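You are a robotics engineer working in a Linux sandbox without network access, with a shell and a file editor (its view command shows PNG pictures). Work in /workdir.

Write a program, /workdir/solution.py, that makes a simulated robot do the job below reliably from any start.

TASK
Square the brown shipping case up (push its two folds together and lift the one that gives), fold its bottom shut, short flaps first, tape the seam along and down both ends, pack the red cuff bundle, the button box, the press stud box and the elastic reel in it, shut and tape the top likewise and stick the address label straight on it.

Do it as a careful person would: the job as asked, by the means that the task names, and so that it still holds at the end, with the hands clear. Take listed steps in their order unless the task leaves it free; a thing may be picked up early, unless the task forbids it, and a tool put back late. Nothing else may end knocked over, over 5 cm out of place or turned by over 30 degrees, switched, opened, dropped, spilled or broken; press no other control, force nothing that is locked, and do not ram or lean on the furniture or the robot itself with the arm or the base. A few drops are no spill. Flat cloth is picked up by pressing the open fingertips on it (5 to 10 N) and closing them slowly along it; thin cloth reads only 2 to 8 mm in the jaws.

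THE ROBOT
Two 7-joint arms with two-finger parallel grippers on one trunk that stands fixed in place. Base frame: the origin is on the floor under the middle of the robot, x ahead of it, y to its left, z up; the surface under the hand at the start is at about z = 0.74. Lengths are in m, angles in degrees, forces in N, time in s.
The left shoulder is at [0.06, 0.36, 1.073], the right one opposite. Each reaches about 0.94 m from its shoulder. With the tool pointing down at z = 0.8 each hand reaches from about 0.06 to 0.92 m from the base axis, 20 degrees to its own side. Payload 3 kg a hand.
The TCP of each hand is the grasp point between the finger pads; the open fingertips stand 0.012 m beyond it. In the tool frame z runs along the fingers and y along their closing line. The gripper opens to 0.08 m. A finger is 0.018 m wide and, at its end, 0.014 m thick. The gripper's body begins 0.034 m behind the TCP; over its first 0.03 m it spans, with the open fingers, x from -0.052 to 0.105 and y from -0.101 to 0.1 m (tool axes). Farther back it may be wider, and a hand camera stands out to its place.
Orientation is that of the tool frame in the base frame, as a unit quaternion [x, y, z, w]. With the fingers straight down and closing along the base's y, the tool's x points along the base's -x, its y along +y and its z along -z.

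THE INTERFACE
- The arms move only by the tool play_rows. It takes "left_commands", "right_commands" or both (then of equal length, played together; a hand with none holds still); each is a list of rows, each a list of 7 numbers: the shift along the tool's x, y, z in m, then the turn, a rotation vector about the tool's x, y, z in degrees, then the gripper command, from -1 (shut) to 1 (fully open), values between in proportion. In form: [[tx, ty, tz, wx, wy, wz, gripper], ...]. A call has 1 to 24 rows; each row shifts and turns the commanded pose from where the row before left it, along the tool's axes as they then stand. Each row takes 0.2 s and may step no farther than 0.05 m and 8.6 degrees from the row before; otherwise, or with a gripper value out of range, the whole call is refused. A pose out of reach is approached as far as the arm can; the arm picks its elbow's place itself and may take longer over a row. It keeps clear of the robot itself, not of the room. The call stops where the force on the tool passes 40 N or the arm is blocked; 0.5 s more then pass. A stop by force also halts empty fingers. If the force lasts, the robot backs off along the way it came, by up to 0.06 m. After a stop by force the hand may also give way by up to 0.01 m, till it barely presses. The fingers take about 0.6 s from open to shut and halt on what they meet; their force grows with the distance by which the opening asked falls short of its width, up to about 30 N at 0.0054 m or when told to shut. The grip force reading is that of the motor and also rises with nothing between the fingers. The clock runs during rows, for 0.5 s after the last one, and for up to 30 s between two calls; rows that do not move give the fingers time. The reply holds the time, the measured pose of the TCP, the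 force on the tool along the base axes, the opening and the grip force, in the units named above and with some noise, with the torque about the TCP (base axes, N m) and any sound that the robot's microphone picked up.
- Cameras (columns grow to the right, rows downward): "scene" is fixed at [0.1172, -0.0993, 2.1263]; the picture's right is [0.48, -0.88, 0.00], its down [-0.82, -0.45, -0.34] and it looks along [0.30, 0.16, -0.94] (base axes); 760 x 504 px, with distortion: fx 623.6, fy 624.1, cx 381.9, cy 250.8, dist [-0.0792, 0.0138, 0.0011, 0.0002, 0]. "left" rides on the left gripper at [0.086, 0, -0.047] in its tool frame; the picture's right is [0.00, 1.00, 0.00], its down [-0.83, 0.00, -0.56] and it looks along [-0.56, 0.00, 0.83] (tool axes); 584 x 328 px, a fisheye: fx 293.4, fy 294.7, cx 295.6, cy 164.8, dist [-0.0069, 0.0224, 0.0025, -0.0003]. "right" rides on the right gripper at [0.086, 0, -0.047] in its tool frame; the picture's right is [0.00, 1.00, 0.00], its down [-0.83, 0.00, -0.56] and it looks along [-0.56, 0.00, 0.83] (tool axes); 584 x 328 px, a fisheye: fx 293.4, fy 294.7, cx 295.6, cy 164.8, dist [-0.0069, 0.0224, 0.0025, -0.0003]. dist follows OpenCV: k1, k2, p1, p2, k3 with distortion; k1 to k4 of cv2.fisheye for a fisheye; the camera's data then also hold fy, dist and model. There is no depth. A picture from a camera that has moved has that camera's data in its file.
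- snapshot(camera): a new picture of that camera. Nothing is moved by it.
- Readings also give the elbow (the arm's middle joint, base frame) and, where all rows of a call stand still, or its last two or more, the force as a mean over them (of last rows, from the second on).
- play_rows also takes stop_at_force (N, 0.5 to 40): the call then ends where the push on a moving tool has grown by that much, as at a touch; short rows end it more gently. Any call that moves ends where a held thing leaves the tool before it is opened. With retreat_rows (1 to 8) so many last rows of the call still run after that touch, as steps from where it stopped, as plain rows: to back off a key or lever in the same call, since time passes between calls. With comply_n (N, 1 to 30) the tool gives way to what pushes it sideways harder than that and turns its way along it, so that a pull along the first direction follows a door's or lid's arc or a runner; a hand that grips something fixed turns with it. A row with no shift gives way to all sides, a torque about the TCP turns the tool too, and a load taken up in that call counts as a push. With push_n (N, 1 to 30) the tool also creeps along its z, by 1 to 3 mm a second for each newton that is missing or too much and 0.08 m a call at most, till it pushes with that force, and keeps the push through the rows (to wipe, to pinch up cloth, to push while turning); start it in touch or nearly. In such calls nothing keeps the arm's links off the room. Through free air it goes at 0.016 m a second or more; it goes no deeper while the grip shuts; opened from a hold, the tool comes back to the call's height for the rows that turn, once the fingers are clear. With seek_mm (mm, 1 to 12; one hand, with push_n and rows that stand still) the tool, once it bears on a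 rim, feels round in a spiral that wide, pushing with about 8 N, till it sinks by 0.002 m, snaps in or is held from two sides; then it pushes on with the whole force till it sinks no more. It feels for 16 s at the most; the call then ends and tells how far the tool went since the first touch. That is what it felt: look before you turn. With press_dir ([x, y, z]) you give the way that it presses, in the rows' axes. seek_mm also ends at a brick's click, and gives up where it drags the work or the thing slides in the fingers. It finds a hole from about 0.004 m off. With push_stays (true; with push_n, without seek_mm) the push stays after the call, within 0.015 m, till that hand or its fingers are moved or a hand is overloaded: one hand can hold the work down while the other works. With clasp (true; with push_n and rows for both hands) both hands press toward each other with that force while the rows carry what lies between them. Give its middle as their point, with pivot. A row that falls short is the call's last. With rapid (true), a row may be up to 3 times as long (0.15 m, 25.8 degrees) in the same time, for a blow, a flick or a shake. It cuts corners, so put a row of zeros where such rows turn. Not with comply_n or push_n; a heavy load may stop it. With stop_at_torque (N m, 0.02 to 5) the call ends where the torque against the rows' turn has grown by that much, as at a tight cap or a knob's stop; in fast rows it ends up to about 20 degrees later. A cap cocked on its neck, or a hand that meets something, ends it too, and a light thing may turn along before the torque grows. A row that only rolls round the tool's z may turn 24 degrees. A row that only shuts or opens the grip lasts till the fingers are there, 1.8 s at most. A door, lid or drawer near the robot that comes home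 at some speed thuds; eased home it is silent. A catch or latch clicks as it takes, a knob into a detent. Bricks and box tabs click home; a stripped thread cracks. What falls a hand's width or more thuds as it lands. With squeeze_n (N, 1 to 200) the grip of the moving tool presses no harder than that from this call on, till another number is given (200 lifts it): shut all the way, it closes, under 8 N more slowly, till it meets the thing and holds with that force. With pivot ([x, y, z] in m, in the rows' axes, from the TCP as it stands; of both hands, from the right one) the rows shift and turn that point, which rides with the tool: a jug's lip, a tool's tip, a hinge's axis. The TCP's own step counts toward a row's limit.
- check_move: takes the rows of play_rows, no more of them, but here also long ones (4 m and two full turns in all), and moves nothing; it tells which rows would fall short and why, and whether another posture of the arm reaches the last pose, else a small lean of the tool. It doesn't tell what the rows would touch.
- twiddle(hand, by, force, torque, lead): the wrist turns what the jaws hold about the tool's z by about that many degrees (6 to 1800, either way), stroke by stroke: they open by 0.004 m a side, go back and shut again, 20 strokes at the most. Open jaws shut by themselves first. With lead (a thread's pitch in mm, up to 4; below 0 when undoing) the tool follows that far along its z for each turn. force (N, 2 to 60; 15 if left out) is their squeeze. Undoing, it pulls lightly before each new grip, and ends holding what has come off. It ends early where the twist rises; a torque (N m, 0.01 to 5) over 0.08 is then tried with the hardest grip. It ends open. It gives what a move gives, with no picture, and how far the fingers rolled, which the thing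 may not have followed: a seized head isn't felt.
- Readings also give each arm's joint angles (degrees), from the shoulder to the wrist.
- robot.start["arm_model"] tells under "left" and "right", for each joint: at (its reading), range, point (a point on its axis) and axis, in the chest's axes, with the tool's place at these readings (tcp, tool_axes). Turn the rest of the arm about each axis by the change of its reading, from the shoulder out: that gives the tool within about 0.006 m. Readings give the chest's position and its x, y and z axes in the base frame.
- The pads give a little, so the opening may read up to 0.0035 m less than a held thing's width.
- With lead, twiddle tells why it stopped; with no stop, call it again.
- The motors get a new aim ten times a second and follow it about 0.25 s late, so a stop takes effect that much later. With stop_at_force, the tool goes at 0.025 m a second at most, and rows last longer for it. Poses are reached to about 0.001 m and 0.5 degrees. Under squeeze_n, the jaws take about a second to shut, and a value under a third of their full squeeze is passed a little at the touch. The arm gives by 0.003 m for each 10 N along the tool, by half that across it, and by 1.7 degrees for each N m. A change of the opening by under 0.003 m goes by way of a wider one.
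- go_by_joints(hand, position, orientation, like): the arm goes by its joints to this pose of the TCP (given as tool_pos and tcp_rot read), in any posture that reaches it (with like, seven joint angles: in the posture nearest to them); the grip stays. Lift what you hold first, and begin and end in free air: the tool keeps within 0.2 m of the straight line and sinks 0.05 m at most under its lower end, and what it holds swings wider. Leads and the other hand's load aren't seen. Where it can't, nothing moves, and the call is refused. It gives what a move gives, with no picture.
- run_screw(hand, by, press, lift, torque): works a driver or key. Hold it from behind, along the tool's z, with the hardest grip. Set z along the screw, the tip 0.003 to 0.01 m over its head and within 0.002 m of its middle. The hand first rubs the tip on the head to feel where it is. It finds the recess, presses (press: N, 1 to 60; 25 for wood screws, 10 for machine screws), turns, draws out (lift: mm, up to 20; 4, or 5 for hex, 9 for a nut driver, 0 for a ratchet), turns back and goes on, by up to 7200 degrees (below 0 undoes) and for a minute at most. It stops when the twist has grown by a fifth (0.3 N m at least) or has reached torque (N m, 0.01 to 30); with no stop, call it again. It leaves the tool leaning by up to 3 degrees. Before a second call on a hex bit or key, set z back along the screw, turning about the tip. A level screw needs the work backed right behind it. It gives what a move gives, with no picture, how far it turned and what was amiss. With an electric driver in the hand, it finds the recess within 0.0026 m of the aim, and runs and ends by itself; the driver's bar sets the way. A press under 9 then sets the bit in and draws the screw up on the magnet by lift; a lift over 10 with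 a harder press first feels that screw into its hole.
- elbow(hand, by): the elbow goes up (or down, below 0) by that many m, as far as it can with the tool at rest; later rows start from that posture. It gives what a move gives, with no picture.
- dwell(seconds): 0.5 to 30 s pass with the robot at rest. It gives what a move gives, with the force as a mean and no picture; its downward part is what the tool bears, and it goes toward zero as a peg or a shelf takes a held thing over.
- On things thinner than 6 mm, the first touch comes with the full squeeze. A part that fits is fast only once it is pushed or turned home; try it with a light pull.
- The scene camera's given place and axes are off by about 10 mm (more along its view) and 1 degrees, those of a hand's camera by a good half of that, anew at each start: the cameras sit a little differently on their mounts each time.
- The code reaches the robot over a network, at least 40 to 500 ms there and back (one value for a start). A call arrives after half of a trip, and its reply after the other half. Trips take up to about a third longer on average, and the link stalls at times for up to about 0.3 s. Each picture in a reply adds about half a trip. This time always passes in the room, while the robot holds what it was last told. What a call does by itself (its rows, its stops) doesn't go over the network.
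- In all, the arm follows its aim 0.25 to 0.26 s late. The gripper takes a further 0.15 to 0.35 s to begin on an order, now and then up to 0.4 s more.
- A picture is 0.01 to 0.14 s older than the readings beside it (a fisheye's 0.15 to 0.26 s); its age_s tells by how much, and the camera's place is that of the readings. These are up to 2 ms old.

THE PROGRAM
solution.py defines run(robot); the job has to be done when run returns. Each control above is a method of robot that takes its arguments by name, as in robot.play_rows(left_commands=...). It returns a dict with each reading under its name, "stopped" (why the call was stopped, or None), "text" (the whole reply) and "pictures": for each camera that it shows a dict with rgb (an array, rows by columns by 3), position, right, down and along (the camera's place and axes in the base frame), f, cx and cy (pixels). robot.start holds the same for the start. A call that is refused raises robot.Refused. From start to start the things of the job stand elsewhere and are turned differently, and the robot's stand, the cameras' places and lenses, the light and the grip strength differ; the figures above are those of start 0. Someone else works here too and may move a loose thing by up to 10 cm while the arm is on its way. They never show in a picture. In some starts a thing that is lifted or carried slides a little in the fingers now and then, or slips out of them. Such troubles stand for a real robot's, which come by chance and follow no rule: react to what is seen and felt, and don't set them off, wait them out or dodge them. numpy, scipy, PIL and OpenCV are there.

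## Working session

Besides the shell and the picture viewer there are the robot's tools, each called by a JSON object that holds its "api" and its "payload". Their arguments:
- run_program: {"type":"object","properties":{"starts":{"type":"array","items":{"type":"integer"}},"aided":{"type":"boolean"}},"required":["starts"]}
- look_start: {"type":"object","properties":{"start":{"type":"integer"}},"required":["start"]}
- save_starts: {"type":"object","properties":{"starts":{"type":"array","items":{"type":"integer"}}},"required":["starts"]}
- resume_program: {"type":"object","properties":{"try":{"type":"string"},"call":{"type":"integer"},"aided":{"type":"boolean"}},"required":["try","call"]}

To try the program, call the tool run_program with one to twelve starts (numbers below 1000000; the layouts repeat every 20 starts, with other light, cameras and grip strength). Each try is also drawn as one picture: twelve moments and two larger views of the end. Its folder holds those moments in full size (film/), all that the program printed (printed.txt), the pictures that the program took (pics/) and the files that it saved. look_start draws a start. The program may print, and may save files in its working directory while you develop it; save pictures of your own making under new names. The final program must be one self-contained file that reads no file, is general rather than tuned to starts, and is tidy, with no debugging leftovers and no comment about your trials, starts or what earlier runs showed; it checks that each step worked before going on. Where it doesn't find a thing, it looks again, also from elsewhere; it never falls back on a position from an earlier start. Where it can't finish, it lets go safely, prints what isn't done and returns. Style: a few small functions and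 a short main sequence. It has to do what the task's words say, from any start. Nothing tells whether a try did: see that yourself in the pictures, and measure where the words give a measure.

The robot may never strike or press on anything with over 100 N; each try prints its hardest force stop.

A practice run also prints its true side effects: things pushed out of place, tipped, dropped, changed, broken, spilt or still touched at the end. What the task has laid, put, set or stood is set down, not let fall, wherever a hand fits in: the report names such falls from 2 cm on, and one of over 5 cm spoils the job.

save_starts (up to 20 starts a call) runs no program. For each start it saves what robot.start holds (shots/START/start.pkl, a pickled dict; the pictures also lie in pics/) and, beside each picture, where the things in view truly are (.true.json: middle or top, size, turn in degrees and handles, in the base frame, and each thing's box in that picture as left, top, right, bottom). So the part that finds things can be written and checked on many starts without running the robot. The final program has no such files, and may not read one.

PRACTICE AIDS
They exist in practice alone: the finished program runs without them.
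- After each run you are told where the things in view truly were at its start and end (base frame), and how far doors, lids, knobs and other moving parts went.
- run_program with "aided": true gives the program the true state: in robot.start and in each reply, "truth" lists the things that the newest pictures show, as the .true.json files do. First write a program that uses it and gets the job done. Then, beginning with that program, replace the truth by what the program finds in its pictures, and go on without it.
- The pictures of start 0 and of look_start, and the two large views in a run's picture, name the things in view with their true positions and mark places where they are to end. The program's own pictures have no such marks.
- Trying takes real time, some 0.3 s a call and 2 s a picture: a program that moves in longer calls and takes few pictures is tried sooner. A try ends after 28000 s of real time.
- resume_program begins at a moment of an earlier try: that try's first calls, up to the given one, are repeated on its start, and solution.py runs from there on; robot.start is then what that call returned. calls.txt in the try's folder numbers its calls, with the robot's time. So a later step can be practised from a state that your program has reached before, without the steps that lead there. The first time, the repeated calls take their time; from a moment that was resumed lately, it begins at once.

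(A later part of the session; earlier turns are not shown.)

```bash
cd /workdir && cat src/g_job.py
```

```text
# ---------------------------------------------------------------- squaring up

RIM = np.mgrid[-.11:.261:.037, -.125:.126:.05, .01:.02:.02].reshape(3, -1).T


def opening(flat):
    return joined(at_folds(flat, 0, -.012, .1), at_folds(flat, 0, -.012), at_folds(flat, 52, 0))


def flat_spot(bench, effort, moves):
    """Where the flat case should lie for moves(frame); it stays where it is if that will do."""
    flat = bench.place[FLAT]

    def option(frame):
        distance, angle = apart(frame, flat)
        if put(frame, brick((-.11, .11), (-.05, .05), (0,)))[:, 0].min() > bench.edge:
            return frame, effort * ((distance + angle > 1e-3) + 5 * distance + angle / 50), moves(frame), put(frame, RIM)
    frames = [spot(flat[0, 3] + dx, flat[1, 3] + dy, yaw) for dx in np.arange(-6, 7) * .02 for dy in np.arange(-10, 11) * .02
              for yaw in (yaw_of(flat), -105, -90, -75)]
    return best_spot(frames, option, (.02, .02, 15), bench.obstacles())


def slide_clear(bench):
    """Drags the flat case to where the hands can get at its folds."""
    arms, press = bench.arms, shift(.075, 0, .022) @ leaning(0)
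    for _ in range(3):
        goal = flat_spot(bench, 5, lambda frame: [opening(frame)])
        if np.allclose(goal, bench.place[FLAT], atol=.004):
            return
        arms.open('right', .08)
        arms.park('left')
        arms.swing({'right': [bench.place[FLAT] @ press, goal @ press]})
        arms.go('right', lifted(bench.place[FLAT] @ press, .12))
        flat = bench.confirm(FLAT, 'right')
        arms.go('right', lifted(flat @ press, .02))
        check(arms.go('right', lifted(flat @ press, -.008), stop_at_force=3), 'the flat case is not there')
        arms.go('right', *[arms.aim['right']] * 5, goal @ inv(flat) @ arms.aim['right'], step=.009, swivel=2, push_n=8)
        arms.trust('right')
        arms.by('right', .2 * UP)
        bench.place[FLAT] = refit(arms.look('right'), FLAT, goal)[0]


def look_at_folds(bench, skew):
    """Measures the lying case, and how far its walls have opened."""
    x, tint = fit(bench.arms.look(*HANDS), card, lambda x: case_solids(lying(spot(*x[:3]), x[3]), INVERTED, x[3], 0, 0),
                  vec(*planar(bench.place[FLAT]), skew), (.004, .004, 2, 4))
    check(tint > .4, 'I cannot make out the case')
    bench.place[FLAT], bench.skew = spot(*x[:3]), x[3]


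def open_case(bench):
    """Pushes the two folds together and lifts the right one; between the hands the case is slid to a handy spot."""
    arms = bench.arms
    slide_clear(bench)
    goal = flat_spot(bench, 1.5, lambda frame: [at_folds(frame, 42, 0), {'right': entering(frame, 20)}])
    arms.grip = dict.fromkeys(HANDS, -1.)
    arms.swing(joined(opening(bench.place[FLAT]), at_folds(goal, 52, 0)))
    arms.move(at_folds(bench.place[FLAT], 0, -.012, .14))
    flat = bench.confirm(FLAT, *HANDS)
    arms.move(at_folds(flat, 2, -.012, .03))
    check(not arms.move(at_folds(flat, 2, -.012), stop_at_force=8), 'a fingertip came down on something')
    arms.go('left', *at_folds(flat, 2, 0)['left'], step=.004)
    check(arms.go('right', *at_folds(flat, 2, .02)['right'], step=.003, stop_at_force=4), 'the folds are not where I saw them')
    slack = (inv(flat) @ arms.aim['right'])[0, 3] - (inv(flat) @ at_folds(flat, 2, 0)['right'][0])[0, 3]

    def work(frames, steps, **options):
        arms.move(joined(*[at_folds(frame, angle, squeeze, 0, slack) for frame in frames for angle, squeeze in steps]), **options)
    work([flat], [(2, .011)], step=.003)
    work([flat], [(7, .011), (12, .009), (22, .004)], step=.006, still=3)
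    if (arms.force('right') - arms.force('left')) @ flat[:3, 0] > 2 * 14:
        work([flat], [(12, .004), (2, .002), (2, -.012)], step=.006)
        raise Trouble('the fold did not give')
    work([flat], [(32, .002), (42, .001)], step=.006)
    work(blend(flat, goal, count(flat, goal, .007, 1.5)), [(42, .001)], step=.015)
    bench.place[FLAT] = goal
    work([goal], [(52, .0005)], step=.006)
    arms.wait(6)
    work([goal], [(42, 0), (32, 0), (22, -.001), (17, -.012)], step=.006)
    arms.move(at_folds(goal, 17, -.02, .17))
    look_at_folds(bench, 20)
    check(bench.skew > 11, 'the case did not open')


def stand_case(bench):
    """Takes the opened case by a bottom flap and stands it up, bottom upward; the hand keeps holding it."""
    arms, flat, skew = bench.arms, bench.place[FLAT], bench.skew
    swept = 1.06 * skeleton([case_solids(sheared(np.eye(4), a), INVERTED, a, 0, 0)[0] for a in np.linspace(skew, OVERBENT, 13)])

    def moves(square):
        holds = [sheared(square, a) @ pinching(INVERTED, a, -.04) for a in np.linspace(skew, OVERBENT, 4)]
        pushes = squaring_way(square, skew)
        return [{'right': entering(flat, skew)[:2] + rolling(flat, skew, sheared(square, skew))[::3] + holds},
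                {'left': pushes[:3] + pushes[7::3]}]
    bench.case = flat
    goal = sheared(bench.spot_for(moves, (-105, -90, -75, -60), swept), skew)
    entry, way = entering(flat, skew), rolling(flat, skew, goal)
    arms.open('right', .05)
    arms.park('left')
    arms.swing({'right': entry + way})
    arms.go('right', *entry[:2], step=.03)
    arms.go('right', *entry[2:], step=.01)
    check(.0015 < arms.jaws('right', 0) < .012, 'the fingers missed the flap')
    arms.go('right', *way[1:], step=.015, swivel=4)
    check(arms.gap('right') > .0015, 'the case slipped from the fingers')
    check(arms.by('right', -.03 * UP, step=.004, stop_at_force=5), 'the case did not come to stand')
    arms.by('right', -.002 * UP)
    bench.case = goal
    bench.done_with(FLAT)


def raise_case(bench):
    """Opens the flat case, unless an earlier attempt has left it open, and stands it up."""
    if bench.skew > 11:
        bench.arms.swing(at_folds(bench.place[FLAT], 17, -.02, .17))
        look_at_folds(bench, bench.skew)
    if bench.skew <= 11:
        open_case(bench)
    stand_case(bench)


def square_case(bench):
    """Bends the walls' creases well past square, since card springs back."""
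    arms, square, skew = bench.arms, bench.case @ inv(sheared(np.eye(4), bench.skew)), bench.skew
    if arms.gap('right') > .012 or arms.aim['right'][2, 3] > HIGH - .05:
        arms.park('left')
        bench.pinch('right', bench.case @ pinching(INVERTED, skew, -.04), [])
    hold, way = arms.aim['right'], squaring_way(square, skew)

    def holding_at(angles):
        return [shift(.075 * (cosd(a) - cosd(skew)) * square[:3, 0]) @ hold for a in angles]
    arms.open('left', 0)
    arms.swing({'left': way})
    arms.go('left', *way[:3], step=.025)
    bench.case, bench.skew = square, 75
    arms.move({'left': way[3:], 'right': holding_at(np.linspace(skew, OVERBENT, 14))}, step=.007)
    arms.wait(5)
    arms.move({'left': [squaring(square, a) for a in (120, 100, 90)], 'right': holding_at((120, 100, 90))}, step=.008)
    arms.go('left', squaring(square, 90, .03), step=.01)
    arms.by('left', -.03 * square[:3, 0] + .15 * UP)
    arms.by('right', .012 * UP, step=.004, still=5)
    arms.by('right', -.03 * UP, step=.004, stop_at_force=3)
    bench.skew = 92
    bench.unpinch('right')
    bench.find_case()
    check(abs(bench.skew - 90) < 15, 'the case is not square')


# ---------------------------------------------------------------- flaps

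FOLDS = {SHORT: (145, 83, 30), LONG: (92, 45, 15)}


def make_room_for_flaps(bench):
    top = bench.top
    parts = [(pair, sparse(way)) for pair in (LONG, SHORT)
             for way in (fold_way(top, pair, -82 if top == UPRIGHT else -68, *FOLDS[pair][:2]), spread_way(top, pair, 0, -115))]

    def moves(frame):
        stow = [{'left': [lifted(frame @ stowing(item), .17), frame @ stowing(item)]} for item in ITEMS if top == UPRIGHT]
        return [joined(viewing(frame, pair, top), paired(frame, pair, way)) for pair, way in parts] + stow
    bench.settle(moves, range(-90, 90, 15), case_solids(np.eye(4), top, 90, -110, -115))


def hold_flaps(arms, seconds):
    """Bent flaps are held for a while, so that their creases set."""
    arms.wait(seconds)
    check(min(np.linalg.norm(arms.force(hand)) for hand in HANDS) > 1.8, 'a flap slipped from under the fingers')


def spread(bench, pair, angle, seconds):
    """Bends two opposite flaps outward."""
    arms, top = bench.arms, bench.top
    arms.grip = dict.fromkeys(HANDS, -1.)
    bench.find_case(pair, lambda frame: paired(frame, pair, sparse(spread_way(top, pair, 0, angle))))
    over, down, out, back = (paired(bench.case, pair, part) for part in spread_way(top, pair, bench.flaps[pair], angle))
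    arms.move(over, step=.035)
    arms.move(down, step=.015)
    arms.move(out, step=.008)
    bench.flaps[pair] = .56 * angle
    hold_flaps(arms, seconds)
    arms.move(back, step=.015)


def fold(bench, pair):
    """Folds two opposite flaps in. The short ones go well past level; the long ones creep past their edges."""
    arms, top, (last, rest, seconds) = bench.arms, bench.top, FOLDS[pair]

    def way():
        return fold_way(top, pair, min(bench.flaps[pair] - 10, -12), last, rest)
    arms.grip = dict.fromkeys(HANDS, -1. if pair == SHORT else 1.)
    bench.find_case(pair, lambda frame: paired(frame, pair, sparse(way())))
    check(pair == SHORT or bench.flaps[SHORT] > 77, 'the short flaps have sprung back')
    down, up, tipping, inward, back = (paired(bench.case, pair, part) for part in way())
    arms.move(down, step=.025)
    arms.move(up, step=.007)
    bench.flaps[pair] = -15
    arms.move(tipping, step=.005 if pair == SHORT else .0007)
    arms.move(inward, step=.005)
    bench.flaps[pair] = rest
    hold_flaps(arms, seconds)
    arms.move(back, step=.01)


def fold_shut(bench):
    """Short flaps first; the long ones are spread to let the hands in."""
    if bench.flaps[LONG] > -45:
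        make_room_for_flaps(bench)
        spread(bench, LONG, -105, 1)
    fold(bench, SHORT)
    fold(bench, LONG)


def open_top(bench):
    make_room_for_flaps(bench)
    spread(bench, LONG, -118, 15)
    spread(bench, SHORT, -112, 2)
    bench.find_case()
    check(max(bench.flaps.values()) < -50, 'the flaps are in the way')


def turn_over(bench):
    """Rolls the case end over end between the hands."""
    arms = bench.arms

    def way(frame):
        return joined(flipping(frame, [0], .088, .03), flipping(frame, range(0, 181, 30), .18, 0), flipping(frame, [180], .09, .03))
    bench.settle(lambda frame: [joined(viewing(frame, LONG, INVERTED), way(frame))], range(-45, 46, 15), bench.outline())
    bench.find_case(LONG, way)
    case = bench.case
    bench.clasp(flipping(case, [0], .2, .03), flipping(case, [0], .088, .018), flipping(case, [0], .088, -.0055))
    arms.move(joined(flipping(case, range(0, 181, 10), .18, -.0055), flipping(case, [180], .105, -.0055)), step=.015, swivel=5)
    arms.move(flipping(case, [180], .0905, -.0055), step=.003)
    bench.top, bench.flaps = UPRIGHT, {SHORT: 0, LONG: 0}
    arms.move(flipping(case, [180], .0905, .02), step=.005)
    arms.move(flipping(case, [180], .3, .06))
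    bench.find_case()


# ---------------------------------------------------------------- taping

def gun_handle(bench):
    return bench.place[GUN] @ GUN_ROLLER @ gun_grip()


def take_gun(bench, later):
    """Grips the gun's handle with the palm resting on it, and lifts it."""
    arms = bench.arms
    arms.park('left')
    arms.open('right', .052)
    arms.swing({'right': [gun_handle(bench), *later]})
    for height in (.2, .08):
        arms.go('right', lifted(gun_handle(bench), height))
        bench.confirm(GUN, 'right')
    grip = gun_handle(bench)
    bench.forget(GUN)
    check(not arms.go('right', lifted(grip, .012), step=.005, stop_at_force=8), 'the fingers came down on something')
    arms.go('right', lifted(grip, .004), step=.005)
    check(abs(arms.shut('right') - .022) < .003, 'the fingers missed the handle of the tape gun')
    bench.gun_home = grip if bench.gun_home is None else bench.gun_home
    arms.jaws('right', .026)
    arms.go('right', grip, step=.002)
    arms.shut('right')
    arms.by('right', .03 * UP, step=.005)
    arms.go('right', lifted(grip, bench.top + .27), step=.03)
    check(arms.gap('right') > .015, 'the tape gun slipped from the fingers')


def put_gun_back(bench):
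    arms, high = bench.arms, lifted(bench.gun_home, bench.top + .27)
    arms.rise('left')
    check(arms.gap('right') > .015, 'the tape gun slipped from the fingers')
    arms.by('right', max(0, high[2, 3] - arms.aim['right'][2, 3]) * UP, step=.03)
    arms.go('right', high, lifted(bench.gun_home, .04), step=.035, swivel=6)
    arms.go('right', lifted(bench.gun_home, -.006), step=.004, stop_at_force=3)
    arms.jaws('right', .052)
    arms.by('right', .12 * UP)
    bench.place[GUN] = bench.gun_home @ inv(GUN_ROLLER @ gun_grip())
    bench.confirm(GUN, 'right')


def tape(bench):
    """Fetches the gun, tapes the seam along and down both ends, and puts the gun back where it lay."""
    if bench.taped != bench.top:
        tape_seam(bench)
    elif not np.allclose(gun_handle(bench), bench.gun_home, atol=.015):
        take_gun(bench, [bench.gun_home])
        put_gun_back(bench)
    bench.gun_home = None


def tape_seam(bench):
    arms, top = bench.arms, bench.top

    def carry(frame):
        high = lifted(gun_handle(bench), top + .27)
        return [high, *[frame @ T @ gun_grip() for T in taping(top)], high]

    def moves(frame):
        (ahead, rim), way = (frame @ T for T in holding(top)), carry(frame)
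        return [{'right': way}, {'left': [ahead, ahead, rim, rim, rim], 'right': way[2:7]}]
    bench.settle(moves, range(-195, -89, 15), bench.outline(), GUN)
    bench.find_case()
    check(bench.flaps[LONG] > 25, 'the long flaps have sprung back')
    way = carry(bench.case)
    take_gun(bench, way)
    try:
        arms.go('right', *way[1:3], step=.03, swivel=5)
        run = Taping(bench)
        run.first_end()
        run.seam()
        bench.flaps = {SHORT: 90, LONG: 90}
        run.last_end()
        bench.taped = top
    finally:
        put_gun_back(bench)


class Taping:
    """The gun's run over the case, while the left hand holds that down. Tape is heard ripping off the roll wherever
    the roller presses it on. The roller would hook on the case's edges, so it passes them in the air."""

    def __init__(self, bench):
        self.arms, self.case, self.top, self.again = bench.arms, bench.case, bench.top, bench.flaps[LONG] == 90
        self.ahead, self.rim = (self.case @ T for T in holding(self.top))

    def grip(self, *place, twist=0):
        return self.case @ gun_on(self.top, *place) @ gun_grip(twist)

    def roll(self, *places, twist=0, step=.005):
        """Takes the gun through these places; gives what was heard."""
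        self.arms.heard = []
        self.arms.go('right', *[self.grip(*place, twist=twist) for place in places], step=step, swivel=2.5)
        return self.arms.heard

    def land(self, place, direction, force):
        """Presses the roller on; gives how far off the surface it then ought to be."""
        went, felt = self.arms.press('right', self.grip(*place, .001), direction, force, .018)
        check(felt > 2, 'the roller did not meet the case')
        return .001 - went

    def hold(self, pose):
        self.arms.go('left', lifted(pose, .06 if pose is self.ahead else .015))
        check(self.arms.press('left', lifted(pose, -.003 * (pose is self.ahead)), -UP, 20, .012)[1] > 10, 'the case is not under my hand')

    def first_end(self):
        """The hand twists the handle in its jaws, which press the roller on like a spring."""
        self.arms.open('left', .08)
        self.arms.swing({'left': [self.ahead, self.rim]})
        self.hold(self.ahead)
        low, twists = (0, FIRST_LEAN, -TAIL, -.002), (0, 1.5, 3, 5, 8, 12)
        twist = next((t for t in twists if 'rip' in self.roll(low, twist=t) or self.again and t > 5), None)
        if twist is None:
            self.roll((0, FIRST_LEAN, -TAIL, .02))
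            raise Trouble('the tape did not start')
        self.roll(low, twist=twist + 1)
        self.roll((0, FIRST_LEAN, -.01, -.002), twist=twist + 4)
        self.roll((0, FIRST_LEAN, -.01, .004))

    def change_hold(self):
        arms, aside = self.arms, shift(.03 * self.case[:3, 0] - .1 * self.case[:3, 1] + .05 * UP)
        arms.by('left', .03 * UP, step=.008)
        try:
            arms.go('left', aside @ self.ahead, lifted(self.rim, .06))
        except OutOfReach:
            arms.park('left')
            arms.swing({'left': [aside @ self.rim, self.rim]})
            arms.go('left', aside @ self.rim)
        self.hold(self.rim)

    def seam(self):
        self.roll(*[(slope, TOP_LEAN, 0, .007) for slope in (20, 55)], (90, TOP_LEAN, -.1, .006), step=.008)
        off = self.land((90, TOP_LEAN, -.1), -UP, 8)
        heard = self.roll((90, TOP_LEAN, -.04, off))
        self.change_hold()
        heard = heard + self.roll((90, TOP_LEAN, .102, off))
        self.roll((90, TOP_LEAN, .104, off + .009))
        check(heard.count('rip') > 4 and 'snap' not in heard or self.again, 'the tape did not run along the seam')

    def last_end(self):
        """Rolls down the wall, then tips the gun and presses till its blade cuts the tape."""
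        self.roll(*[(slope, np.interp(slope, [95, 180], [20, LAST_LEAN]), 0, .008) for slope in (95, 115, 135, 160, 180)],
                  (180, LAST_LEAN, .015, .007), step=.009)
        self.arms.heard = []
        off = self.land((180, LAST_LEAN, .015), -self.case[:3, 0], 5.5)
        heard = self.arms.heard
        for depth in np.arange(TAIL + .004, min(.067, self.top - .049), .006):
            heard = heard + self.roll((180, LAST_LEAN, depth, off))
            if 'snap' in heard:
                break
        self.roll((180, 50, depth, off + .001), step=.009)
        for k in range(4):
            if 'snap' in self.roll((180, CUT_LEAN + 1 - .8 * k, depth, off - .003 * k), step=.006):
                break
        self.roll((180, CUT_LEAN, TAIL, .025), step=.009)
        self.arms.go('right', self.case @ taping(self.top)[-1] @ gun_grip(), step=.03, swivel=5)
        check(heard.count('rip') > 1 or self.again, 'the tape did not go down the end')


# ---------------------------------------------------------------- packing and labelling

def choose_grip(bench, item):
    """The grip in the item's frame: on its middle, or a little aside or toward one end if a neighbour is too near."""
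    width, _, along, _ = ITEMS[item]
    neighbours = bench.obstacles([other for other in ITEMS if other is not item])

    def option(yaw, ahead, aside):
        grip = turn(UP, yaw) @ shift(ahead, aside, 0) @ picking(item)
        pose = bench.place[item] @ grip
        cramp = max(0, .001 - room(neighbours, put(pose, fingers(width + .016))))
        return grip, 2000 * cramp + 200 * np.hypot(ahead, aside), [{'left': [pose, lifted(pose, .06)]}], NOTHING
    choices = itertools.product(range(0, 360, 30 if item is REEL else 180), (0, .022) if along else (0,), (0, .004, -.004))
    case = [ConvexHull(solid).equations for solid in bench.outline(bench.case)]
    grip = best([option(*choice) for choice in choices], case + bench.obstacles((GUN, LABEL, LEAFLET)))[0]
    check(grip is not None, f'I cannot reach the {item.name}')
    return grip


def pick(bench, item):
    """Takes the item up in the left hand; gives the pose where it was gripped."""
    arms, width, grip = bench.arms, ITEMS[item][0], choose_grip(bench, item)
    arms.park('right')
    arms.open('left', width + .016)
    arms.swing({'left': [bench.place[item] @ grip]})
    arms.go('left', lifted(bench.place[item] @ grip, .08))
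    hold = bench.confirm(item, 'left') @ grip
    arms.go('left', lifted(hold, .035), step=.02)
    bench.forget(item)
    if arms.go('left', hold, step=.006, stop_at_force=5):
        bench.forget(*ITEMS)
        arms.by('left', -.0015 * UP)
        arms.jaws('left', .08)  # draws a neighbour aside
        raise Trouble('the fingers came down on something')
    check(.03 < arms.jaws('left', 0) < width + .012, f'the fingers missed the {item.name}')
    arms.go('left', lifted(hold, .2), step=.025)
    return hold


def lower(arms, pose):
    """Brings the item in the left hand down till it touches; true if that is at the pose."""
    arms.go('left', lifted(pose, .09), step=.035)
    arms.go('left', lifted(pose, -.008), step=.005, stop_at_force=3)
    return arms.aim['left'][2, 3] < pose[2, 3] + .02


def release(arms):
    arms.jaws('left', arms.gap('left') + .007)
    arms.by('left', .17 * UP, step=.025)


def pack(bench, item):
    """Sets an item on the floor of the case; one that does not get down there goes back to the tray."""
    arms, drop = bench.arms, bench.case @ stowing(item)
    if item in bench.place and (abs(put(inv(bench.case), bench.place[item][:3, 3])[:2]) < (HALF[SHORT], HALF[LONG])).all():
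        bench.done_with(item)
    if item not in bench.sought:
        return
    hold = pick(bench, item)
    try:
        arms.swing({'left': [lifted(drop, .17), drop]})
        check(arms.gap('left') > .03, f'the {item.name} slipped from the fingers')
        bench.done_with(item)
        check(lower(arms, drop), f'the {item.name} did not go in')
        bench.packed[item] = drop
    except Trouble:
        if arms.gap('left') > .03:
            bench.sought = list(dict.fromkeys([*bench.sought, item]))
            arms.swing({'left': [hold]})
            lower(arms, hold)
            release(arms)
        raise
    release(arms)


def label(bench):
    """The right hand lays the label on one top flap; the left presses it on while the right lets go."""
    arms = bench.arms

    def target(frame):
        return frame @ shift(0, .037, UPRIGHT)

    def moves(frame):
        over, touch, down, *dabs = (target(frame) @ T for T in laying() + dabbing(0))
        return [{'right': [over, touch, down]}, {'left': dabs}, {'right': [down], 'left': dabs[:1]}]
    if LABEL in bench.sought:
        bench.settle(moves, range(15, 136, 15), bench.outline(), LABEL)
        bench.find_case()
        arms.park('left')
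        lay_label(arms, lifted(target(bench.case), .02), .03)  # with an empty hand, to be sure of its reach
        peel_label(bench)
    if arms.grip['right'] == -1:
        lay_label(arms, target(bench.case), .006)
    press_label(arms, target(bench.case))
    inspect_label(bench, target(bench.case))


def peel_label(bench):
    arms = bench.arms
    arms.open('right', .038)
    arms.swing({'right': [bench.place[LABEL] @ T for T in peeling()]})
    arms.go('right', bench.place[LABEL] @ peeling()[0], step=.03)
    feeder = bench.confirm(LABEL, 'right')
    _, before, under, bent, off, high = (feeder @ T for T in peeling())
    arms.go('right', before, step=.02)
    arms.go('right', under, step=.008)
    arms.go('right', bent, step=.003, still=2)
    arms.shut('right')
    arms.go('right', off, step=.003)
    arms.go('right', high, step=.015)
    check(refit(arms.look('right'), LABEL, feeder)[1] < LABEL.least, 'the address label stayed on its feeder')
    bench.done_with(LABEL)


def lay_label(arms, place, step):
    over, *lay = (place @ T for T in laying())
    arms.swing({'right': [over, *lay]})
    arms.go('right', over, step=.025)
    arms.go('right', *lay, step=step, swivel=500 * min(step, .015))


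def press_label(arms, place):
    arms.open('left', .03)
    arms.swing({'left': [place @ T for T in dabbing(0)]})
    for over, touch in zip(dabbing(.045), dabbing(.001)):
        arms.go('left', place @ over, step=.03)
        check(arms.press('left', place @ touch, -UP, 9, .012)[1] > 4, 'the case is not under my hand')
        if arms.aim['right'][2, 3] < place[2, 3] + .05:
            arms.jaws('right', .008)
            arms.by('right', -.04 * place[:3, 0], step=.003)
            arms.park('right')
        arms.go('left', place @ over, step=.012)


def inspect_label(bench, place):
    bench.arms.swing(viewing(shift(bench.case[:3, 3]), LONG, UPRIGHT))
    x, tint = fit(bench.arms.look(*HANDS), white, lambda x: [put(lifted(spot(*x), UPRIGHT - LABEL.height), LABEL.solids[0])],
                  planar(place), (.004, .004, 4))
    check(tint > .1 and apart(spot(*x), place)[1] < 8, 'the address label does not lie straight on the case')


# ---------------------------------------------------------------- the job

STEPS = [('open the case and stand it up', raise_case), ('square the case', square_case),
         ('fold the bottom shut', fold_shut), ('tape the bottom', tape), ('turn the case over', turn_over), ('open the top', open_top),
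         *[('pack the ' + item.name, pack, item) for item in ITEMS],
         ('fold the top shut', fold_shut), ('tape the top', tape), ('stick the address label on', label)]


def recover(bench):
    """Frees the hands and looks afresh at the case."""
    bench.let_go()
    if FLAT in bench.sought:
        bench.forget(FLAT)
    else:
        bench.find_case()
    bench.arms.park(*HANDS)


def attempt(bench, name, step, *arguments):
    """Tries a step up to five times, elsewhere on the table if an arm fell short; true if it worked."""
    bench.shunned = []
    for again in range(5):
        try:
            if again:
                recover(bench)
            bench.survey()
            step(bench, *arguments)
            return True
        except Exception as trouble:
            print(f'Trying to {name}: {trouble}')
            if isinstance(trouble, OutOfReach) and FLAT not in bench.sought:
                bench.shunned.append(bench.case)
    return False


def run(robot):
    bench = Bench(Arms(robot))
    left = list(itertools.dropwhile(lambda step: attempt(bench, *step), STEPS))
    with contextlib.suppress(Trouble, robot.Refused):
        bench.let_go()
        bench.arms.park(*HANDS)
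    print('Not done: ' + ', '.join(name for name, *_ in left) if left else 'The case is packed, taped and labelled.')
```

```bash
cd /workdir && cat src/a_geo.py src/b_see.py
```

```text
"""Squares up, tapes, packs and labels the shipping case with two arms."""
import contextlib
import itertools

import cv2
import numpy as np
from scipy.optimize import least_squares
from scipy.spatial import ConvexHull
from scipy.spatial.transform import Rotation

HANDS = ('left', 'right')
X, Y, UP = np.eye(3)
TABLE = .74


class Trouble(Exception):
    """A step did not work."""


class OutOfReach(Trouble):
    """A hand could not get to its pose."""


def check(good, what):
    if not good:
        raise Trouble(what)


# ---------------------------------------------------------------- geometry (a pose is a 4 x 4 matrix)

def vec(*v):
    return np.array(v, float)


def sind(a):
    return np.sin(np.radians(a))


def cosd(a):
    return np.cos(np.radians(a))


def shift(*v):
    T = np.eye(4)
    T[:3, 3] = np.ravel(v)
    return T


def turn(axis, degrees):
    T = np.eye(4)
    T[:3, :3] = Rotation.from_rotvec(axis * np.radians(degrees)).as_matrix()
    return T


def spot(x, y, yaw):
    """The frame of a thing that stands on the table."""
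    return shift(x, y, TABLE) @ turn(UP, yaw)


def yaw_of(T):
    return np.degrees(np.arctan2(T[1, 0], T[0, 0]))


def planar(T):
    return vec(T[0, 3], T[1, 3], yaw_of(T))


def put(T, points):
    return np.asarray(points) @ T[:3, :3].T + T[:3, 3]


def inv(T):
    return np.linalg.inv(T)


def apart(a, b):
    """Distance and angle between two poses."""
    return np.linalg.norm(a[:3, 3] - b[:3, 3]), np.degrees(Rotation.from_matrix(a[:3, :3].T @ b[:3, :3]).magnitude())


def blend(a, b, n):
    """n even steps from pose a to pose b."""
    axis = Rotation.from_matrix(a[:3, :3].T @ b[:3, :3]).as_rotvec(degrees=True)
    return [shift((b[:3, 3] - a[:3, 3]) * k / n) @ a @ turn(axis, k / n) for k in range(1, n + 1)]


def count(a, b, step, swivel):
    distance, angle = apart(a, b)
    return max(1, int(np.ceil(max(distance / step, angle / swivel) - 1e-6)))


def lifted(T, height):
    return shift(0, 0, height) @ T


# ---------------------------------------------------------------- seeing

CAMERA = shift(.086, 0, -.047) @ turn(Y, -34) @ turn(UP, 90)


class View:
    """A picture of a hand camera; its colours are log ratios to those of the table."""

    def __init__(self, picture, hand, gap):
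        self.hand, self.gap, self.rgb = hand, gap, picture['rgb']
        self.pose = np.eye(4)
        self.pose[:3] = np.c_[picture['right'], picture['down'], picture['along'], picture['position']]
        self.focal, self.centre = vec(picture['f'], picture['fy']), vec(picture['cx'], picture['cy'])
        self.lens = [*picture['dist'][::-1], 1]
        logs = np.log(cv2.GaussianBlur(self.rgb.astype(np.float32), (0, 0), .7) + 3)
        self.colour = logs @ np.float32([[1, 0, 0], [-1, -1, 1], [0, 1, 0]])

    def correct(self, mount, table):
        self.pose, self.colour = self.pose @ mount, self.colour - table
        return self

    def pixels(self, rays):
        r = np.hypot(rays[..., :1], rays[..., 1:2]) + 1e-9
        t = np.minimum(np.arctan2(r, rays[..., 2:]), 1.4)
        return rays[..., :2] * t * np.polyval(self.lens, t * t) / r * self.focal + self.centre

    def sample(self, image, points, outside=0):
        """The image's values where a grid of points in the room is seen."""
        pixels = np.float32(self.pixels(put(inv(self.pose), points)))
        return cv2.remap(image, pixels, None, cv2.INTER_LINEAR, borderValue=(outside,) * 3)

    def weight(self, tint):
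        """How much each pixel has the tint, from -1 to 1; 0 where the hand's own fingers are."""
        fingers = [np.vstack([brick((-.011, .011), (-.002, .018), (.014,)), brick((-.011, .011), (-.002, .036), (-.034,))])
                   * (1, side, 1) + (0, side * self.gap / 2, 0) for side in (1, -1)]
        hidden = draw([self.pixels(put(inv(CAMERA), finger)) for finger in fingers], self.rgb.shape[:2])
        return np.float32(np.clip(tint(*np.moveaxis(self.colour, -1, 0)), -1, 1) * (hidden == 0))


def plane(height, cell, xs=(.15, 1.15), ys=(-.8, .8)):
    x, y = np.mgrid[xs[0]:xs[1]:cell, ys[0]:ys[1]:cell]
    return np.dstack([x, y, np.full_like(x, TABLE + height)])


def table_colour(views):
    found = np.vstack([v.sample(v.colour, plane(0, .01, (.55, .72), (-.6, .6)), 99).reshape(-1, 3) for v in views])
    found = found[found[:, 2] < 6]
    colour = np.median(found, 0)
    for _ in range(10):
        colour = found[np.hypot(*(found - colour)[:, :2].T) < .035].mean(0)
    return colour


def landmarks(view, table):
    """Rays to the picture's features, whether they lie on bare table, and their descriptors."""
    grid = plane(0, .0012)
    grey = cv2.createCLAHE(3, (4, 4)).apply(cv2.cvtColor(view.rgb, cv2.COLOR_RGB2GRAY))
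    seen = view.sample(cv2.erode(np.full_like(grey, 255), np.ones((9, 9)), borderValue=0), grid)
    keys, descriptors = cv2.SIFT_create(2000, contrastThreshold=.015).detectAndCompute(view.sample(grey, grid), seen)
    points = grid[0, 0] + .0012 * np.array([[k.pt[1] - .25, k.pt[0] - .25, 0] for k in keys])
    strange = cv2.dilate(np.hypot(*(cv2.blur(view.colour, (3, 3)) - table).T[:2]).T, np.ones((9, 9)))
    rays = put(inv(view.pose), points)
    return np.c_[rays / np.linalg.norm(rays, axis=1)[:, None], view.sample(strange, points[None])[0] < .07], descriptors


def calibrate(views, tables):
    """Each camera's true place on its mount: rays to one feature must meet, on bare table at its height."""
    marks = [landmarks(v, tables[v.hand]) for v in views]
    pairs = np.array([[i, j, *marks[i][0][m.queryIdx], *marks[j][0][m.trainIdx]]
                      for i in range(len(views)) for j in range(i)
                      for m, n in cv2.BFMatcher().knnMatch(marks[i][1], marks[j][1], k=2) if m.distance < .8 * n.distance])

    def mounts(x):
        return {hand: shift(m[:3]) @ turn(m[3:], 1) for hand, m in zip(HANDS, x.reshape(2, 6))}

    def meet(x, pairs):
        mount = mounts(x)
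        A, B = np.array([v.pose @ mount[v.hand] for v in views])[pairs[:, :2].T.astype(int)]
        a, b = np.einsum('nij,nj->ni', A[:, :3, :3], pairs[:, 2:5]), np.einsum('nij,nj->ni', B[:, :3, :3], pairs[:, 6:9])
        n, base = np.cross(a, b), B[:, :3, 3] - A[:, :3, 3]
        sine = np.linalg.norm(n, axis=1) + 1e-9
        return (base * n).sum(1) / sine, A[:, 2, 3] + a[:, 2] * (np.cross(base, b) * n).sum(1) / sine ** 2 - TABLE, sine

    x, spread = np.zeros(12), np.tile([.006] * 3 + [.6] * 3, 2)
    for gate in (.02, .006, .003):
        miss, height, sine = meet(x, pairs)
        good = (abs(miss) < gate) & (sine > .15) & (abs(height - .1) < .15)
        kept, bare = pairs[good], (pairs[:, 5] * pairs[:, 9] * (abs(height) < 2 * gate))[good]

        def errors(x):
            miss, height, sine = meet(x, kept)
            return np.r_[miss / gate * 4, height * sine * bare / gate * 3, x / spread]
        x = least_squares(errors, x, x_scale=spread, loss='soft_l1').x
    return mounts(x)


def brick(xs, ys, zs):
    return np.array([[x, y, z] for x in xs for y in ys for z in zs], float)


def drum(x, y, radius, zs):
    return np.array([[x + radius * cosd(a), y + radius * sind(a), z] for a in range(0, 360, 15) for z in zs])


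def card(r, b, _):
    t = 6.5 * r - 5.1 * b
    return np.where((t < -1.1) | (.62 * r + .78 * b > .2), -.1, 2.2 * t - 1.1)


def red(r, b, _):
    return np.minimum(5 * (r - .45), 6 * (b + .15))


def neutral(r, b, _):
    return 10 * (b - .13)


def white(r, b, light):
    return np.minimum(4 * (light + .1), 14 * (b - .14))


class Thing:
    """What a thing looks like: convex solids of one tint, on average the least at least. It is sought at a height
    and at some yaws."""

    def __init__(self, name, tint, solids, height, yaws, least=.1):
        self.name, self.tint, self.solids, self.height, self.yaws, self.least = name, tint, solids, height, yaws, least


ALL_ROUND = range(-90, 90, 5)
FLAT = Thing('shipping case', card, [brick((-.107, .259), (-.125, .125), (0, .009))], .008, range(-150, -20, 3))
GUN = Thing('tape gun', red, [drum(.036, .0095, .035, (.0535,)), brick((-.151, -.026), (-.026, -.0095), (.012, .046))], .05, range(-90, 90, 4))
LABEL = Thing('address label', white, [brick((-.057, .057), (-.038, .038), (.075,))], .075, range(-80, 80, 4))
TRAY = Thing('tray', neutral, [brick((-.1, .1), (-.135, .135), (0, .016))], .012, ALL_ROUND)
LEAFLET = Thing('leaflet', white, [brick((0, .05), (-.21, .21), (0,))], 0, range(-40, 40, 2))
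CUFFS = Thing('red cuff bundle', red, [brick((-.056, .056), (-.025, .025), (.004, .04))], .035, ALL_ROUND)
BUTTONS = Thing('button box', lambda r, b, _: 5 * (b - r - .75), [brick((-.0375, .0375), (-.024, .024), (.004, .04))], .035, ALL_ROUND, -.72)
STUDS = Thing('press stud box', lambda r, b, _: 6 * (-r - b - .02), [brick((-.033, .033), (-.022, .022), (.004, .044))], .04, ALL_ROUND, -.72)
REEL = Thing('elastic reel', white, [drum(0, 0, .0178, (.048,))], .048, [0], -.99)


def draw(outlines, shape):
    image = np.zeros(shape, np.uint8)
    for outline in outlines:
        cv2.fillConvexPoly(image, cv2.convexHull(np.int32(np.round(outline * 16))), 255, cv2.LINE_AA, 4)
    return image


def search(views, thing, allowed):
    """The best match for the thing's outline in a map of the table, and how clear that match is (up to 2)."""
    cell, grid = .004, plane(thing.height, .004)
    maps = np.array([v.sample(v.weight(thing.tint), grid, np.nan) for v in views])
    chart = np.float32(np.nansum(maps, 0) / np.maximum(np.isfinite(maps).sum(0), 1))
    if thing is not REEL:
        chart = cv2.morphologyEx(chart, cv2.MORPH_CLOSE, cv2.getStructuringElement(cv2.MORPH_ELLIPSE, (13, 13)))
    half, mask = int(max(np.hypot(*s.T[:2]).max() for s in thing.solids) / cell) + 6, allowed(grid)
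    best = (-9, None)
    for yaw in thing.yaws:
        inside = np.float32(draw([put(turn(UP, yaw), s)[:, 1::-1] / cell + half for s in thing.solids], (2 * half + 1,) * 2))
        ring = cv2.dilate(inside, cv2.getStructuringElement(cv2.MORPH_ELLIPSE, (7, 7))) - inside
        match = np.where(mask, cv2.filter2D(chart, -1, inside / inside.sum() - ring / ring.sum()), -9)
        if match.max() > best[0]:
            best = (match.max(), vec(*grid.reshape(-1, 3)[match.argmax(), :2], yaw))
    return best


def climb(score, x, steps, halvings):
    """Changes one number of x at a time, by ever smaller steps, for as long as the score grows."""
    best, steps = score(x), np.diag(steps)
    for _ in range(halvings):
        for _ in range(10):
            before = best
            for step in (*steps, *-steps):
                trial = score(x + step)
                if trial > best:
                    best, x = trial, x + step
            if best is before:
                break
        steps = steps / 2
    return x, best


def fit(views, tint, solids, x, steps, slack=.03):
    """Adjusts x until the silhouette of solids(x) covers the tint best; also gives the mean tint in it."""
    corners, windows = np.vstack(solids(x)), []
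    middle = (corners.max(0) + corners.min(0)) / 2
    for view in views:
        eye = view.pose[:3, 3]
        axes = Rotation.align_vectors([middle - eye], [UP])[0].as_matrix()
        seen = (corners - eye) @ axes
        span = min(2., ((abs(seen[:, :2]).max(1) + slack) / np.maximum(seen[:, 2], .02)).max())
        across, down = np.meshgrid(*[np.linspace(-span, span, 401)] * 2)
        weight = view.sample(view.weight(tint), eye + np.dstack([across, down, np.ones_like(down)]) @ axes.T)
        windows.append((eye, axes, 200 / span, weight))

    def cover(x):
        total, area, parts = 0, 0, solids(x)
        for eye, axes, scale, weight in windows:
            seen = [(s - eye) @ axes for s in parts]
            image = draw([s[:, :2] / np.maximum(s[:, 2:], .02) * scale + 200 for s in seen], weight.shape)
            total += cv2.sumElems(cv2.multiply(weight, image, dtype=cv2.CV_32F))[0]
            area += cv2.sumElems(cv2.multiply(abs(weight), image, dtype=cv2.CV_32F))[0]
        return total, total / max(area, 5000)

    x, (_, mean) = climb(cover, x, steps, 6)
    return x, mean


def edge_points(bricks):
    """Points along all edges of the bricks, and for each its edge's direction."""
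    corners = np.array(bricks)
    first, last = np.array([(i, i + bit) for bit in (1, 2, 4) for i in range(8) if not i & bit]).T
    along = (corners[:, last] - corners[:, first]).reshape(-1, 1, 3)
    points = corners[:, first].reshape(-1, 1, 3) + np.linspace(.04, .96, 16)[:, None] * along
    return points, np.broadcast_to(along, points.shape)


def in_sight(eye, points, bricks):
    seen = np.ones(points.shape[:-1], bool)
    for corners in bricks:
        sides = corners[[4, 2, 1]] - corners[0]
        margin = .0003 / np.linalg.norm(sides, axis=1)
        start, end = ((p - corners[0]) @ inv(sides) for p in (eye, points))
        crossings = (np.array([margin, 1 - margin])[:, None, None] - start) / (end - start + 1e-12)
        seen &= crossings.min(0).max(-1) > np.minimum(crossings.max(0).min(-1), 1)
    return seen


def fit_edges(views, bricks, x, steps):
    """Adjusts x until the visible edges of bricks(x) lie on the pictures' edges; also gives how well (0 to 1)."""
    guess, steps = x, np.array(steps)
    for blur in (4, 2, 1):
        (points, along), probes = edge_points(bricks(x)), []
        for view in views:
            seen = in_sight(view.pose[:3, 3], points, bricks(x)) & (view.sample(view.weight(lambda *_: 1), points) > .99)
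            ends = [view.pixels(put(inv(view.pose), p[seen])) for p in (points, points + .02 * along)]
            normals = (ends[1] - ends[0])[:, ::-1] * (1, -1)
            image = cv2.GaussianBlur(np.log(view.rgb + np.float32(10)), (0, 0), blur) * blur
            probes += [(view, seen, normals, np.gradient(image, axis=1), np.gradient(image, axis=0))] * bool(seen.any())

        def match(x):
            points, total, length = edge_points(bricks(x))[0], 0, 1e-9
            for view, seen, normals, *slopes in probes:
                weight, at = np.hypot(*normals.T) + 1e-9, points[seen][None]
                across = sum(view.sample(slope, at)[0] * normal[:, None] for slope, normal in zip(slopes, normals.T))
                contrast = np.linalg.norm(across, axis=1) / weight
                total, length = total + weight @ (contrast / (contrast + .1)), length + weight.sum()
            return total / length - 2e-4 * (((x - guess) / steps) ** 2).sum()
        x, worth = climb(match, x, steps * blur / 4, 3)
    return x, worth


def refit(views, thing, frame):
    """The thing's frame near a guess, and the mean tint in its silhouette there."""
    x, tint = fit(views, thing.tint, lambda x: [put(spot(*x), s) for s in thing.solids], planar(frame), (.004, .004, 4))
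    return spot(*x), tint


def locate(views, thing, allowed):
    """The thing's frame on the table, or None where these views don't show it."""
    clear, x = search(views, thing, allowed)
    if thing is LEAFLET:
        return spot(*x) if clear > .35 else None
    return refit(views, thing, spot(*x))[0] if clear > .55 else None


def near(T, radius):
    return lambda grid: np.hypot(*(grid - T[:3, 3]).T[:2]).T < radius


def front_edge(views):
    """How far ahead the table begins."""
    grid = plane(0, .004, ys=(-.5, .5))
    bare = np.array([v.sample(v.weight(lambda r, b, light: np.minimum(.1 - np.hypot(r, b), light + .5)), grid, np.nan) for v in views])
    share = (bare > 0).sum((0, 2)) / np.maximum(np.isfinite(bare).sum((0, 2)), 1)
    return grid[np.argmax(np.convolve(np.minimum(share, .3), [1] * 8 + [-1] * 8, 'same')[:130]), 0, 0]
```

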